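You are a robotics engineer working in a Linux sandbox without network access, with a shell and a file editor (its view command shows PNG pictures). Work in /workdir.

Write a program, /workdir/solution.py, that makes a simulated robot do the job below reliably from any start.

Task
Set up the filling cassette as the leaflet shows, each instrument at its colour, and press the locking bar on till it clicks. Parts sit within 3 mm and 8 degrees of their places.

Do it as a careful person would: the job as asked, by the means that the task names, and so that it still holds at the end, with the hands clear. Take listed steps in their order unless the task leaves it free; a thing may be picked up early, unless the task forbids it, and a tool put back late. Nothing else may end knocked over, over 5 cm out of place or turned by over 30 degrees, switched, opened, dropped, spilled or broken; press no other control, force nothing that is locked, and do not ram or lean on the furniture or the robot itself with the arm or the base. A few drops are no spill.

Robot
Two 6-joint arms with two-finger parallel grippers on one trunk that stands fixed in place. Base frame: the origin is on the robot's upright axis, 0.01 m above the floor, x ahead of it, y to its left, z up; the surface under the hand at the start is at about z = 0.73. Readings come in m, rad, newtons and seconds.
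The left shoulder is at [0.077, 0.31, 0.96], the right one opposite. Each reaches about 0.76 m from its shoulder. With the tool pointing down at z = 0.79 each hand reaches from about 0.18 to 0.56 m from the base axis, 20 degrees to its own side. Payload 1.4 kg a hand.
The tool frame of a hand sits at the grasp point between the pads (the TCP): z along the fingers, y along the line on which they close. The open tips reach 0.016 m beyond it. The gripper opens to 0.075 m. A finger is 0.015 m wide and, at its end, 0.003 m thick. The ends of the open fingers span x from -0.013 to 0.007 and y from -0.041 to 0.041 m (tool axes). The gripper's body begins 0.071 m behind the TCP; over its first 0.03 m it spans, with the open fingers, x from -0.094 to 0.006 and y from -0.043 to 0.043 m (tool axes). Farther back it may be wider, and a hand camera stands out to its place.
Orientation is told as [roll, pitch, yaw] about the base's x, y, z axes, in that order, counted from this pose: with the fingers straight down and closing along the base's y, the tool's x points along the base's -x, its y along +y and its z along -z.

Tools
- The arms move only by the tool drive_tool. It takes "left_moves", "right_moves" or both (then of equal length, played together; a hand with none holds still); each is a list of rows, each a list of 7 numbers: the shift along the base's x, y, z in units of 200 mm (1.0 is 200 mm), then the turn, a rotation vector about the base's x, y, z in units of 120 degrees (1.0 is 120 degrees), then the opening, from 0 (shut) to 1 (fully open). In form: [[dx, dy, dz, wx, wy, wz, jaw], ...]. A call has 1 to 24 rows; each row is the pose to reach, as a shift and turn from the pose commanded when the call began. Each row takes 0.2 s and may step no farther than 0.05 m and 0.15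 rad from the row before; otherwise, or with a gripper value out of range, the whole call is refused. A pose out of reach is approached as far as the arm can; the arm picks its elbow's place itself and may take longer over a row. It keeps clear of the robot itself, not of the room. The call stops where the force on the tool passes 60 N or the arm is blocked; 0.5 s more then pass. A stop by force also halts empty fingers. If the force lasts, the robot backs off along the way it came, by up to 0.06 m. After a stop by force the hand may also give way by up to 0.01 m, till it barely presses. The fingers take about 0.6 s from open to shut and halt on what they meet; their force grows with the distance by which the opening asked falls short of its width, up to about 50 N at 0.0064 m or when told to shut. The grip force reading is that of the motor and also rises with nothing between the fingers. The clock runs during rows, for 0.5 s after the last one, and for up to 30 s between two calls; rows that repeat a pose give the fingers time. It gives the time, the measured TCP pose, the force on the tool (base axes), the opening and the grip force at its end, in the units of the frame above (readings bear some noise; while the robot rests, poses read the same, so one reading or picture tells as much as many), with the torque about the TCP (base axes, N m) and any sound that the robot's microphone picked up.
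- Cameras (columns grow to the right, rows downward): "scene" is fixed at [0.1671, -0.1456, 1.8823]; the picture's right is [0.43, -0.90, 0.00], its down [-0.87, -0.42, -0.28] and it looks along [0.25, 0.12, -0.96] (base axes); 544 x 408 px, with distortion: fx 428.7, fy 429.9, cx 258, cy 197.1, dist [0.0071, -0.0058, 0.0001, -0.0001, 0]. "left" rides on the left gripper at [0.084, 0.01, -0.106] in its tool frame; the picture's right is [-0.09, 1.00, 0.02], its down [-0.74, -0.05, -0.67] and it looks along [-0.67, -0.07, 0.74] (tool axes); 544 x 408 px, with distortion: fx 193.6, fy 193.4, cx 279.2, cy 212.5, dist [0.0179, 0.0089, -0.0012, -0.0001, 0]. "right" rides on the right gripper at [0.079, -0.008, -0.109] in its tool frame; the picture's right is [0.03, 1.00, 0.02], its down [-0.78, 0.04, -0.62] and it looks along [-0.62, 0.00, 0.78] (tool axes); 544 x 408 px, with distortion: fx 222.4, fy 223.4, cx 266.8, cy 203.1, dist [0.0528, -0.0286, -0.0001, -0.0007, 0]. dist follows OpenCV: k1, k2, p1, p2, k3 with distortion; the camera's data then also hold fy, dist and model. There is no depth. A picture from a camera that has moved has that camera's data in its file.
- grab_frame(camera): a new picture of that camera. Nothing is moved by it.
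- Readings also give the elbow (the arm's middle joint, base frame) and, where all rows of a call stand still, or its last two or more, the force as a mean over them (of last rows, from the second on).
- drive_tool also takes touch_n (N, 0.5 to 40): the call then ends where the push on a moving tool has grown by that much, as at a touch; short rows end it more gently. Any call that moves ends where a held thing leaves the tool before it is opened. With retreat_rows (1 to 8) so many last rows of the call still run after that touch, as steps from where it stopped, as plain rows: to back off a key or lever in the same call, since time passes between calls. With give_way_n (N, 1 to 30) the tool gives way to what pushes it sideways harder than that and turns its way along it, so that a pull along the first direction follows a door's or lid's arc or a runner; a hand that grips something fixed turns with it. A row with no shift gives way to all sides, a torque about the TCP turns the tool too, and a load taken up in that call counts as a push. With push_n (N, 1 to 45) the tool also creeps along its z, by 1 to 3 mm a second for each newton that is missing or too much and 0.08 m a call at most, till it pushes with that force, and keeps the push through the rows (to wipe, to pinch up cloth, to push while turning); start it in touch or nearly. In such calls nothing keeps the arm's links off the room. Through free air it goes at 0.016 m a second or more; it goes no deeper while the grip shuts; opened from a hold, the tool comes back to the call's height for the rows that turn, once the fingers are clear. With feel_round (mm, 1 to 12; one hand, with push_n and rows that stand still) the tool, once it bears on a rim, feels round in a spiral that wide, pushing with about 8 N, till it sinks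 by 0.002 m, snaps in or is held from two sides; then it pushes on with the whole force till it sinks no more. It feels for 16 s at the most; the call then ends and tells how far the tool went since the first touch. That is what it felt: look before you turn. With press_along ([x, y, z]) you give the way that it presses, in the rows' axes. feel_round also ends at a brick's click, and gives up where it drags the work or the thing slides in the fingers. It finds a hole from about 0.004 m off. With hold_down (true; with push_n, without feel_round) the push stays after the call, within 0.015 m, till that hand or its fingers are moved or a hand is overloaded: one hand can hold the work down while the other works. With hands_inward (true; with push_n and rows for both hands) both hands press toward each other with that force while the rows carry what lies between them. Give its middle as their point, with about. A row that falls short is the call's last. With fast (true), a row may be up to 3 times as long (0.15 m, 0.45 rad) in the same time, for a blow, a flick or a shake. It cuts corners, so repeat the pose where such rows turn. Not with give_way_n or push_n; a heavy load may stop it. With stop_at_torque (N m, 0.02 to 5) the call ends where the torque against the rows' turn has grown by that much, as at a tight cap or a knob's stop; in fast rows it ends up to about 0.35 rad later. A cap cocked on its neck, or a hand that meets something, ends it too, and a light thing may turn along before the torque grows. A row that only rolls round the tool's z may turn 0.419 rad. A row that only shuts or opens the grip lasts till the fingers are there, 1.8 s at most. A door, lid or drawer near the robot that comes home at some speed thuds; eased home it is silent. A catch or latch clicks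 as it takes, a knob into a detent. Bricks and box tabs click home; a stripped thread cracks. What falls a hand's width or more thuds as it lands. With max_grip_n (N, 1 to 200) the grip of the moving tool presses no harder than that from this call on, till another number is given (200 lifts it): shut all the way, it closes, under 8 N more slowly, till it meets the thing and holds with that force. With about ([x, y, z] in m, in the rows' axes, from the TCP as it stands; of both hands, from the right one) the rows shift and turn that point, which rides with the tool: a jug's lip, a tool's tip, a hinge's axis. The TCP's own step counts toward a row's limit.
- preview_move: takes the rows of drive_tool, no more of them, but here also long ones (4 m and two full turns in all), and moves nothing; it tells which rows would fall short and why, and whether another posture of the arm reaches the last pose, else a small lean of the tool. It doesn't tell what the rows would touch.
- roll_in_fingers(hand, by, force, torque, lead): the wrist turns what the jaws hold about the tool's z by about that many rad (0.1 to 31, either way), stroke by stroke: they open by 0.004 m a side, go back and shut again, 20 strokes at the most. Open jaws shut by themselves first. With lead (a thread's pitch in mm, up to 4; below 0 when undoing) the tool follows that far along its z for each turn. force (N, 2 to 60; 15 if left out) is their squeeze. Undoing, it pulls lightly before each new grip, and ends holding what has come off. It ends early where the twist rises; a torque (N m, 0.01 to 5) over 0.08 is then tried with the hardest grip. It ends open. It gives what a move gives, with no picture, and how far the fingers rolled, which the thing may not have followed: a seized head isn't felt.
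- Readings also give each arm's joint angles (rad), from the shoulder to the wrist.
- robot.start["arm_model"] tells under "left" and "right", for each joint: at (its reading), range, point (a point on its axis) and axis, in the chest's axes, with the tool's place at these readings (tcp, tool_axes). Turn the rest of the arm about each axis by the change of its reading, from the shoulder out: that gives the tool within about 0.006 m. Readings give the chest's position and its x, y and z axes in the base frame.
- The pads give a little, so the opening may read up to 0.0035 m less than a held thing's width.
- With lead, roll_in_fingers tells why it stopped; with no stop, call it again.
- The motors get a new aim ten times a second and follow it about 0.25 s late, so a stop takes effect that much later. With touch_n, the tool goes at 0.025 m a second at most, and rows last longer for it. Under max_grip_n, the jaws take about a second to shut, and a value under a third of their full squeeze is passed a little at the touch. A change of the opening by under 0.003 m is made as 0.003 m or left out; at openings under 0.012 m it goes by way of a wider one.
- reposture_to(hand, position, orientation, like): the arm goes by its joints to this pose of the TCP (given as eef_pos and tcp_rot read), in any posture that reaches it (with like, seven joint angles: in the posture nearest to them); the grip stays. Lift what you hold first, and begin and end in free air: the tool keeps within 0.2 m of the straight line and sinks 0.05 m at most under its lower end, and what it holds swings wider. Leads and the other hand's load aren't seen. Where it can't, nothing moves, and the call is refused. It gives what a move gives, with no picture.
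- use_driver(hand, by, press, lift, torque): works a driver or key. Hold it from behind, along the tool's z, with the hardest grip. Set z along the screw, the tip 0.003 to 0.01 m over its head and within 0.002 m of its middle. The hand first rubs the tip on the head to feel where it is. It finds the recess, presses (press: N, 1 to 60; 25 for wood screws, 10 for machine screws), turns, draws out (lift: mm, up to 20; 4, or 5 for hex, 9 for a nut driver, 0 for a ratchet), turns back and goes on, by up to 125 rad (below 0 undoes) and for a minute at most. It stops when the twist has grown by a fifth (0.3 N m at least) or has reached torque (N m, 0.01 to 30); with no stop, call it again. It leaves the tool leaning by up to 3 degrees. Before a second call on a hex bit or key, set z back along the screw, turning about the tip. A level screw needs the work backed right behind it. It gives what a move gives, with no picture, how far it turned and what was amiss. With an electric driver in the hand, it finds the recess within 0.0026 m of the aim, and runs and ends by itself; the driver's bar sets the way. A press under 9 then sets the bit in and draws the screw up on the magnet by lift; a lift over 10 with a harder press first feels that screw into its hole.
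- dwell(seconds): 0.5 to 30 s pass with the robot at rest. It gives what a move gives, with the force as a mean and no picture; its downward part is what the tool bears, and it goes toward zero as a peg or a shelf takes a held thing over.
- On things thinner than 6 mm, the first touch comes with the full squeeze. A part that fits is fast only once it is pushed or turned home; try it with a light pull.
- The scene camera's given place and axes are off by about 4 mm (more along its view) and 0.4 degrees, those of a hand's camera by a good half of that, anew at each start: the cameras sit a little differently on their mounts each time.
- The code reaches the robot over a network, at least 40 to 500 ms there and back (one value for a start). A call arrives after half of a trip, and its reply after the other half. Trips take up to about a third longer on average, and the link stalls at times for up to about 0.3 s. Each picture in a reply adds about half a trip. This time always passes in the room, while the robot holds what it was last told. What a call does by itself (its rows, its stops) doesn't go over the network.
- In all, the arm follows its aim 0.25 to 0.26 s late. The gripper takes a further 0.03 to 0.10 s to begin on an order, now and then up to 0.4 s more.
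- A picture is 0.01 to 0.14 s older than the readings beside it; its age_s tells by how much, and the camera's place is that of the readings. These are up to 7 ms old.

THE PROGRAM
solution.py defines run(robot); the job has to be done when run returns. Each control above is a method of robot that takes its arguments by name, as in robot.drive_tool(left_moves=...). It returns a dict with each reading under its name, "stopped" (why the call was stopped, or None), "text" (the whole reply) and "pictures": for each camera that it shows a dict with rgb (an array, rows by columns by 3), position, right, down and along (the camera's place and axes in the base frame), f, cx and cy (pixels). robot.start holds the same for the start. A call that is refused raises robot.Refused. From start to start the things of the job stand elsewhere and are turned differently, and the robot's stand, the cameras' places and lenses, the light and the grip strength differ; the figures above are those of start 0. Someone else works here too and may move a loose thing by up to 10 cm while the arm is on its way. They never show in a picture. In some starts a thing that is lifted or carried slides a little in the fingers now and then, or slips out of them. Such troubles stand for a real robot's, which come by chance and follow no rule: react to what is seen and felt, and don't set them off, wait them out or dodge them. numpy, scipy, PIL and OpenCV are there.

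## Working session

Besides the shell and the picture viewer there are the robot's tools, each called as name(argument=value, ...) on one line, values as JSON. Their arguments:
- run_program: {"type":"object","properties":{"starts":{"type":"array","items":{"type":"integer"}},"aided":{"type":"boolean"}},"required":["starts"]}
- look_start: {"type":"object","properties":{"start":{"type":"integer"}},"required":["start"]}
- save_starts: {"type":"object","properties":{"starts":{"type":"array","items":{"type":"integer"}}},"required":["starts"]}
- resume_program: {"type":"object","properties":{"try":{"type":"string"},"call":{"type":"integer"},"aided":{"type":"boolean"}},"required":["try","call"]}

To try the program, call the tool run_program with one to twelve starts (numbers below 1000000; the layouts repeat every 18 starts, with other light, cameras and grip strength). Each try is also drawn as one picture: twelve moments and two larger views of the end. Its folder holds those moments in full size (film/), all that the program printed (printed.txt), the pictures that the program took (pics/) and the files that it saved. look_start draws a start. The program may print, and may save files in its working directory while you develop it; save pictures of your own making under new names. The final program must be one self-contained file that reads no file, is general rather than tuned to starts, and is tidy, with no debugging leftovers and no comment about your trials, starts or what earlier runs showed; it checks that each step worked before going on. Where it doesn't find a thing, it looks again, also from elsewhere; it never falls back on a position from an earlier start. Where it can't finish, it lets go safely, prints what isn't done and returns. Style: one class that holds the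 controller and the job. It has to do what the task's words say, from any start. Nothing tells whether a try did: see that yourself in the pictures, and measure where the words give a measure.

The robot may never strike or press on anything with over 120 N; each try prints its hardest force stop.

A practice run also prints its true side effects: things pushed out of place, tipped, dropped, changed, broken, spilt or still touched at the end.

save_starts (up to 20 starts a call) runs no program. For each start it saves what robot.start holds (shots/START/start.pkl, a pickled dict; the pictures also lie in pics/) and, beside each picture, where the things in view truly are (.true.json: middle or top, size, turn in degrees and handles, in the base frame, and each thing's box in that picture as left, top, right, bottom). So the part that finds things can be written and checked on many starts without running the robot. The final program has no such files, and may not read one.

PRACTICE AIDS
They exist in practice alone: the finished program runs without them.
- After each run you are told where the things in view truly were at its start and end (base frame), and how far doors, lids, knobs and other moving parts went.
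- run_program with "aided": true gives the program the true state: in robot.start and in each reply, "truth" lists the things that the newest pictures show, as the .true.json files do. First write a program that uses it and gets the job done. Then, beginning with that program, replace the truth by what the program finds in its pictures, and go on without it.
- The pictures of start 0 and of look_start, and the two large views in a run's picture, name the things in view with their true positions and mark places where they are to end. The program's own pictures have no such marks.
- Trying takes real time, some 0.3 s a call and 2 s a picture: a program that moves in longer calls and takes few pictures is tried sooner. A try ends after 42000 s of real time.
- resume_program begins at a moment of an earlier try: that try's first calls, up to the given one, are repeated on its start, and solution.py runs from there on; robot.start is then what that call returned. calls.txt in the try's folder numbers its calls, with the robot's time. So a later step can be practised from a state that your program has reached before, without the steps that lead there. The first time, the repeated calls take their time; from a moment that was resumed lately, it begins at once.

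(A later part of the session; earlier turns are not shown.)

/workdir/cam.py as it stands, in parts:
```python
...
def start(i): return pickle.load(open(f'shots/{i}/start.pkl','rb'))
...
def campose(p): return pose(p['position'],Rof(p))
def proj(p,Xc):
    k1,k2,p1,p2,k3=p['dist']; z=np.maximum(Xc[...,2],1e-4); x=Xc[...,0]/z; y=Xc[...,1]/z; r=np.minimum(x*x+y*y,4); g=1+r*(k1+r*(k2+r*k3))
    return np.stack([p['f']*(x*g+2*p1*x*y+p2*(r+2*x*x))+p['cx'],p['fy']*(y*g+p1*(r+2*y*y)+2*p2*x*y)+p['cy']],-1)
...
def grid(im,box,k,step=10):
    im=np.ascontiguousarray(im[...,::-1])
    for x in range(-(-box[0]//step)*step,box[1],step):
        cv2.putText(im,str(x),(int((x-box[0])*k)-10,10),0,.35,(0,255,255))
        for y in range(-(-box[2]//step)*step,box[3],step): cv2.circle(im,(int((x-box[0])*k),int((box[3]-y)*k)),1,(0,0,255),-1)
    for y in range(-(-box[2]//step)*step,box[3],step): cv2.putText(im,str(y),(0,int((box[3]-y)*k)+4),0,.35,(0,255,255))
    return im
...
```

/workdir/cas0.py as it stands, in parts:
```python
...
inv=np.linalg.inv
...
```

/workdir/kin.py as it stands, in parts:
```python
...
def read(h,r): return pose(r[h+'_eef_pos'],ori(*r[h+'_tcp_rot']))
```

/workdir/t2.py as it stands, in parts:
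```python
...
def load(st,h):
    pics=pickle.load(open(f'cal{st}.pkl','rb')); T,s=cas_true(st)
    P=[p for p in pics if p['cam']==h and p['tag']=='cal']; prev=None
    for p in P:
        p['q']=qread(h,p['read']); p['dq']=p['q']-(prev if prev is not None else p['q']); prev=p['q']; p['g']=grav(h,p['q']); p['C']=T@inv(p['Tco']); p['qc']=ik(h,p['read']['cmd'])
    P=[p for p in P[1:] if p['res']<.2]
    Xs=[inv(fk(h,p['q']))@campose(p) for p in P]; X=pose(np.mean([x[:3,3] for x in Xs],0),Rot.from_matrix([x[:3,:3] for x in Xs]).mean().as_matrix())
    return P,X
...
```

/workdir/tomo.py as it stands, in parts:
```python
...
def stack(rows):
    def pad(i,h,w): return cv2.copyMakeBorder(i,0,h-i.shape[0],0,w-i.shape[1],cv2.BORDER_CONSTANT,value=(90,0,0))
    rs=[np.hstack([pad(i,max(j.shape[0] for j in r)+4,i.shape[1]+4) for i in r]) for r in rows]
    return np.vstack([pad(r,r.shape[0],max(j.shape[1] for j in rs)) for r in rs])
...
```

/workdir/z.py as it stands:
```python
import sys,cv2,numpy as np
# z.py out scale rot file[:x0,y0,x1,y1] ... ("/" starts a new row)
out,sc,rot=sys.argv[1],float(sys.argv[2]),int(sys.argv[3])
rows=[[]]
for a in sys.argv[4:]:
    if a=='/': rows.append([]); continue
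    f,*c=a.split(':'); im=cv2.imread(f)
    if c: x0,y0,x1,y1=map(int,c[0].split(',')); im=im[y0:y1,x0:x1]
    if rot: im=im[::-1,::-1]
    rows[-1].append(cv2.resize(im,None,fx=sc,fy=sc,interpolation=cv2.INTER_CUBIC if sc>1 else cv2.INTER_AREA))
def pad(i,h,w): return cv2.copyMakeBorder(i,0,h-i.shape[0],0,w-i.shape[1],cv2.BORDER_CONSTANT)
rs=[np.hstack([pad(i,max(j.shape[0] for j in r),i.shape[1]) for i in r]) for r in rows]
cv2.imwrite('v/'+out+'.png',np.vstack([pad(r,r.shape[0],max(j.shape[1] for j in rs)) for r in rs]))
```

View /workdir/v/a.png

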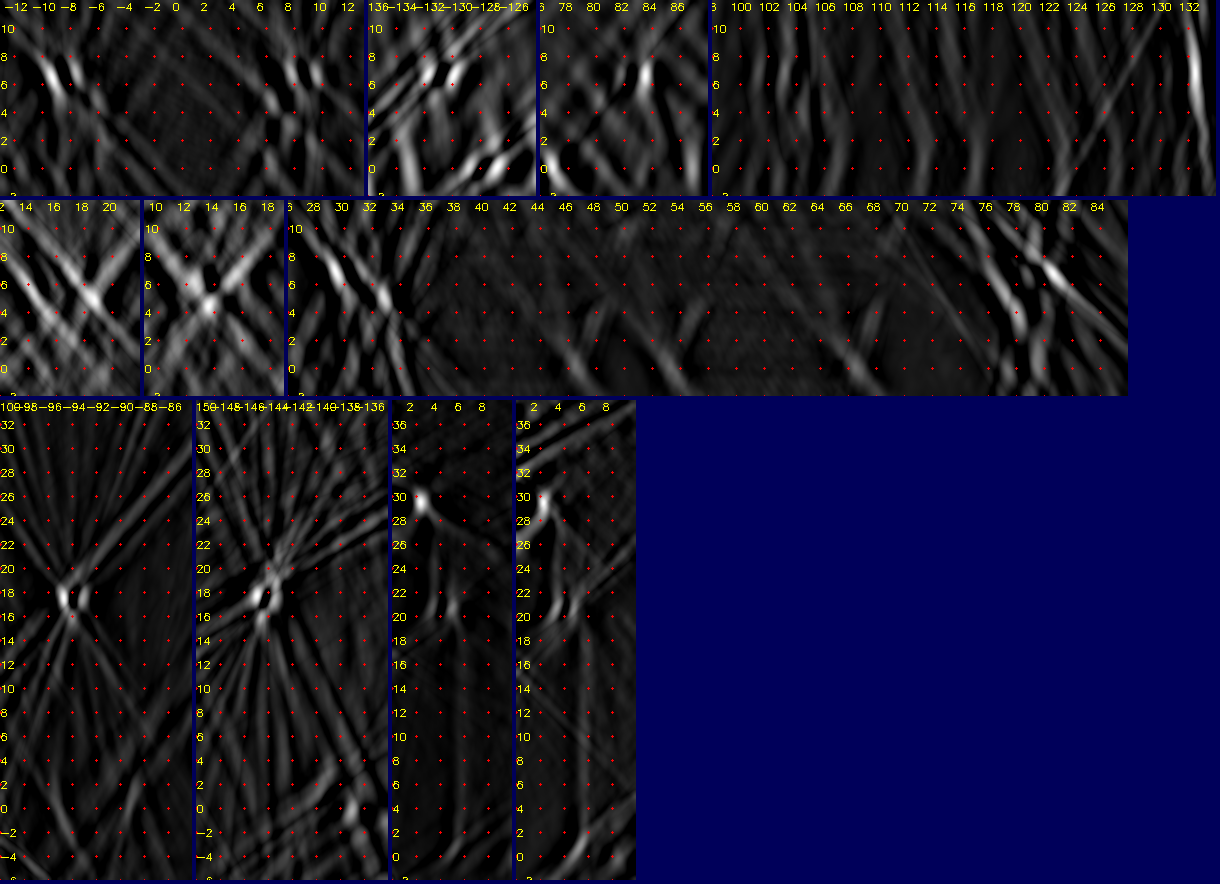

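View /workdir/v/b.png

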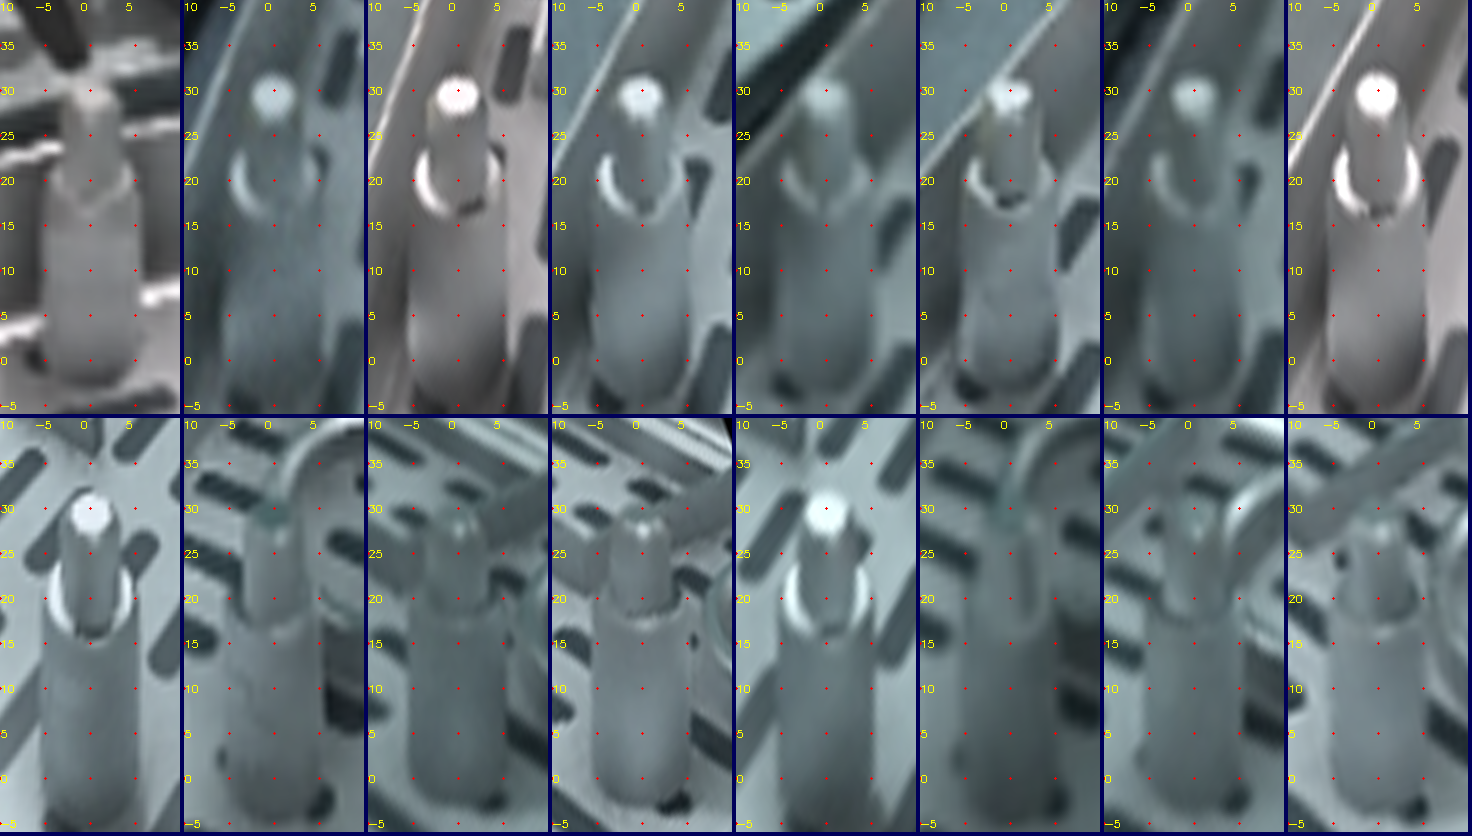

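```bash
cd /workdir; cat > t4.py <<'E'
from tomo import *
rows=[]
for st,h in [(1,'left'),(16,'right')]:
    pics=[p for p in pickle.load(open(f'cal{st}.pkl','rb')) if p['cam']==h]
    m=np.mean([p['rgb'] for p in pics if p['tag']=='cal'],0)
    J_=[p for p in pics if p['tag']=='jaw']; print([p['read'][h+'_finger_gap'] for p in J_])
    g=lambda a:((a[...,::-1]/255.)**.5*255).astype(np.uint8)
    rows.append([cv2.resize(g(m)[140:360,70:480],None,fx=2,fy=2)]+[cv2.resize(g(p['rgb'])[140:360,190:360],None,fx=2,fy=2) for p in J_[3:]])
cv2.imwrite('v/a.png',stack(rows))
E
python3 t4.py; python3 z.py b 4 0 shots/2/pics/000_scene.png:60,130,260,320 shots/16/pics/000_scene.png:60,10,200,180
```

```text
[0.075, 0.045, 0.03, 0.015, 0.0]
[0.0749, 0.0448, 0.03, 0.0148, 0.0]
```

View /workdir/v/a.png

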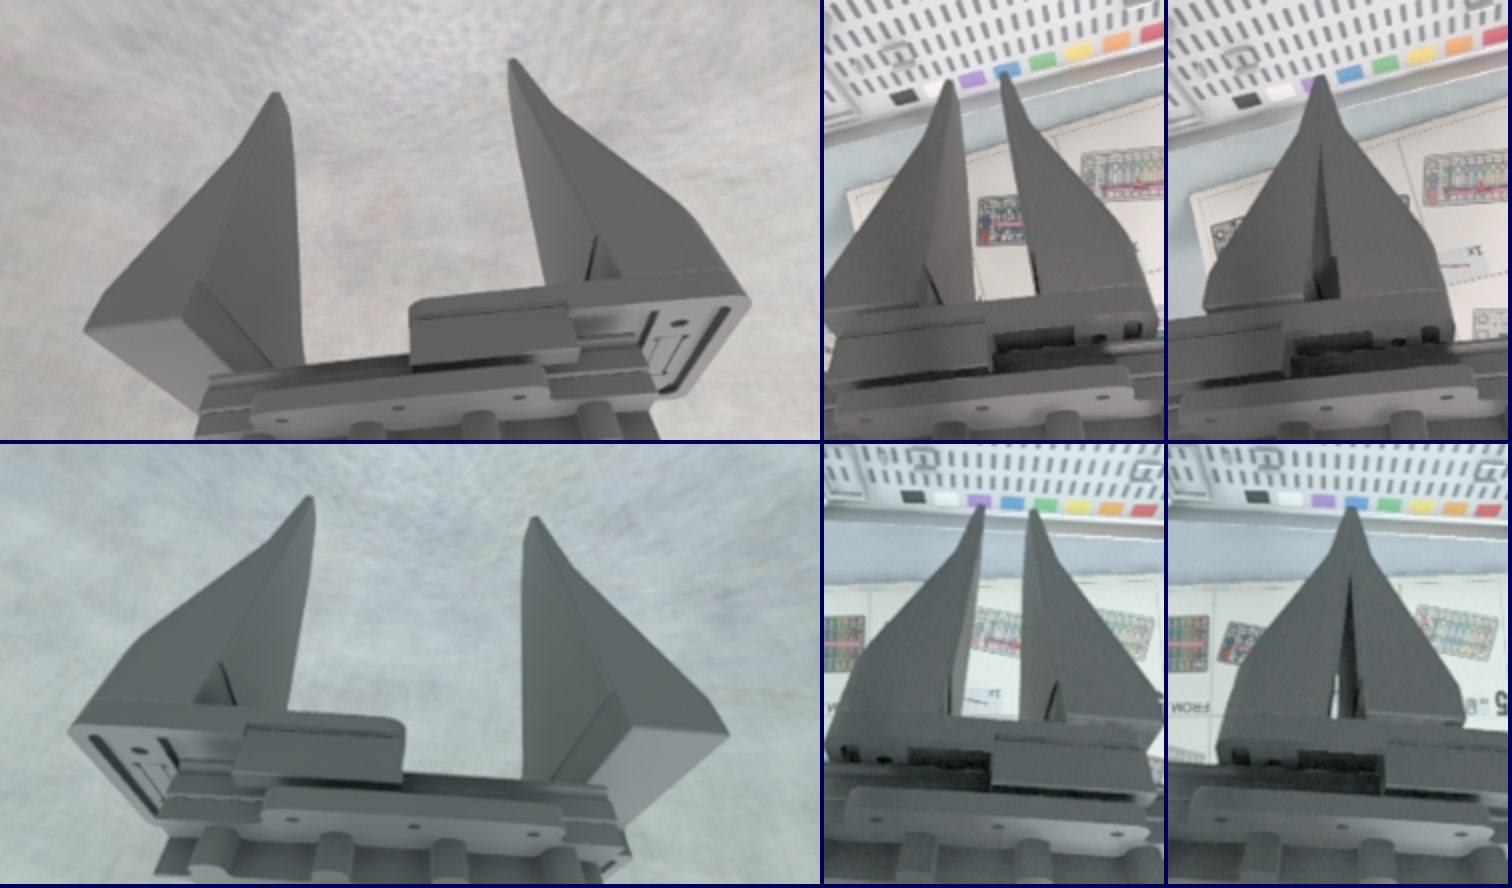

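View /workdir/v/b.png

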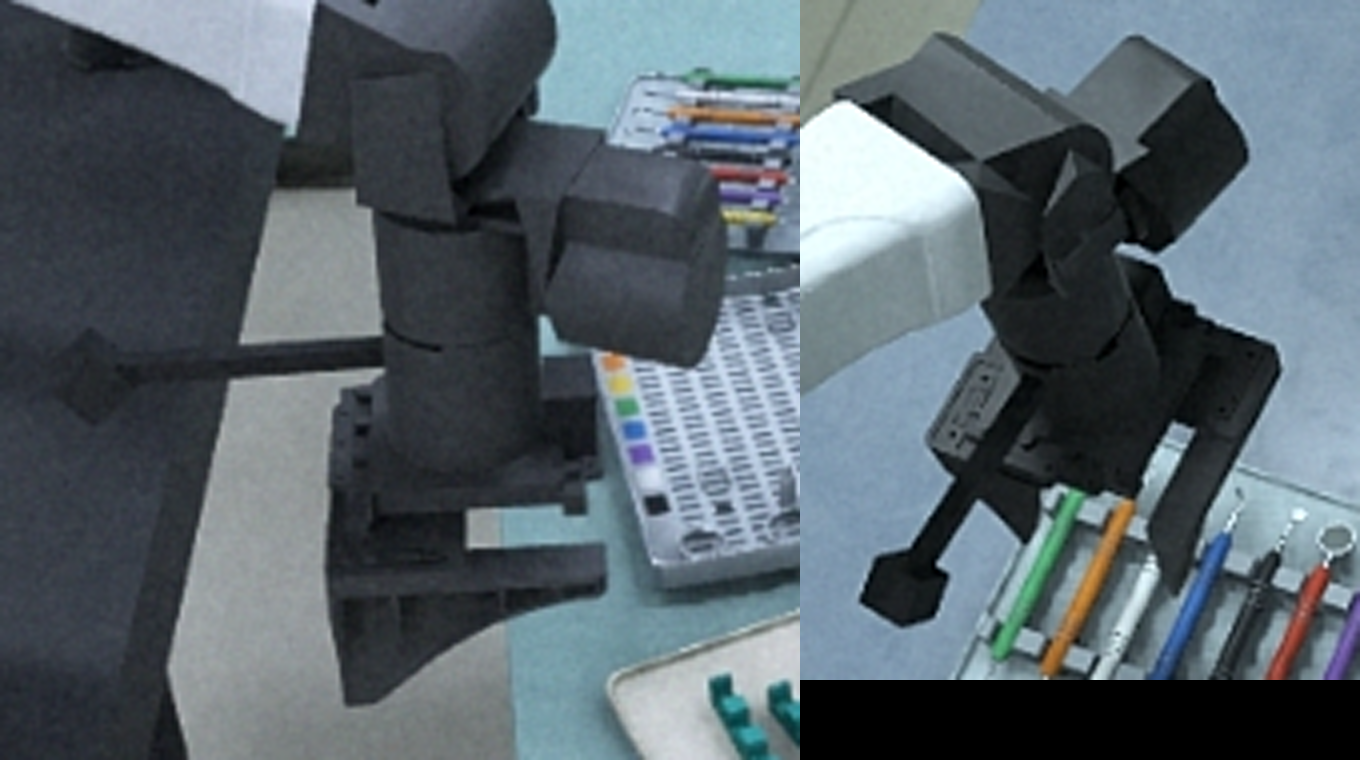

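```bash
cd /workdir; cat > t4.py <<'E'
from tomo import *
np.set_printoptions(precision=1,suppress=True,linewidth=170)
# mean picture of the open fingers in tool planes over all saved starts
def plane(p,X,fn,box,k):
    ga,gz=np.meshgrid(np.arange(box[0],box[1],1/k),np.arange(box[3],box[2],-1/k))
    uv=proj(p,tf(inv(X),np.stack(np.broadcast_arrays(*fn(ga,gz)),-1)/1e3)).astype(np.float32)
    return cv2.remap(p['rgb'].astype(np.float32),uv[...,0],uv[...,1],cv2.INTER_CUBIC)
def tips(p,X):
    out=[]
    for sg in(-1,1):
        box=(sg*39-10,sg*39+10,0,30); a=plane(p,X,lambda a,z:(4,a,z),box,10).max(-1)
        dark=np.percentile(a[-60:],10); bg=np.median(a[:60]); m=(a<(dark+bg)/2).astype(np.uint8)
        if bg<dark+35 or a[:70].std()>12: return None
        n,l=cv2.connectedComponents(m); lab=np.bincount(l[-1][l[-1]>0]).argmax(); ys,xs=np.nonzero(l==lab); top=ys.min()
        if top<20: return None
        out.append(np.array([4,box[0]+xs[ys<top+12].mean()/10,30-top/10]))
    c=X[:3,3]*1e3; return c,out
R=[]
for i in range(36):
    d=start(i)
    for h in('left','right'):
        p=d['pictures'][h]; X=inv(read(h,d))@campose(p)
        try: t=tips(p,X)
        except ValueError: t=None
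        if t: c,(a,b)=t; k=77.4/(b[1]-a[1]); R.append([*(c+k*((a+b)/2-c)),b[1]-a[1],b[2]-a[2]])
R=np.array(R); print(len(R),np.median(R,0),R.std(0))
rows=[]
for st in(1,7,16):
  for h in('left','right'):
    pics=[p for p in pickle.load(open(f'cal{st}.pkl','rb')) if p['cam']==h]
    p=dict(pics[-1]); X=inv(read(h,p['read']))@campose(p); p['rgb']=np.mean([p['rgb'] for p in pics if p['tag']=='cal'],0)
    c,(a,b)=tips(p,X); k=77.4/(b[1]-a[1]); m=c+k*((a+b)/2-c); print(st,h,m,b[2]-a[2])
    X[:3,3]-=(m-[4,0,15])/1e3
    if st==1:
      g=lambda a:(np.clip(a/255,0,1)**.5*255).astype(np.uint8)
      b1=(-70,70,-55,25); b2=(-60,15,-55,25); b3=(-25,25,-55,25); sg=SG[h]
      rows.append([grid(g(plane(p,X,lambda a,z:(5,a,z),b1,5)),b1,5,5),grid(g(plane(p,X,lambda a,z:(a,37.5*sg,z),b2,5)),b2,5,5),grid(g(plane(pics[-1],X,lambda a,z:(5,a,z),b3,5)),b3,5,5)])
cv2.imwrite('v/a.png',stack(rows))
E
python3 t4.py
```

```text
24 [ 6.9  0.5 13.8 80.2  0. ] [2.5 1.8 3.7 2.8 0.4]
1 left [ 6.9 -0.8 11.3] -0.3000000000000007
1 right [ 8.9 -0.2 11.4] -0.10000000000000142
7 left [ 7.   0.6 10.2] -0.09999999999999964
7 right [10.   0.7  9.5] -0.1999999999999993
16 left [ 8.2  0.5 11.4] -0.6999999999999993
16 right [ 6.6  0.6 10.1] -0.09999999999999964
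```

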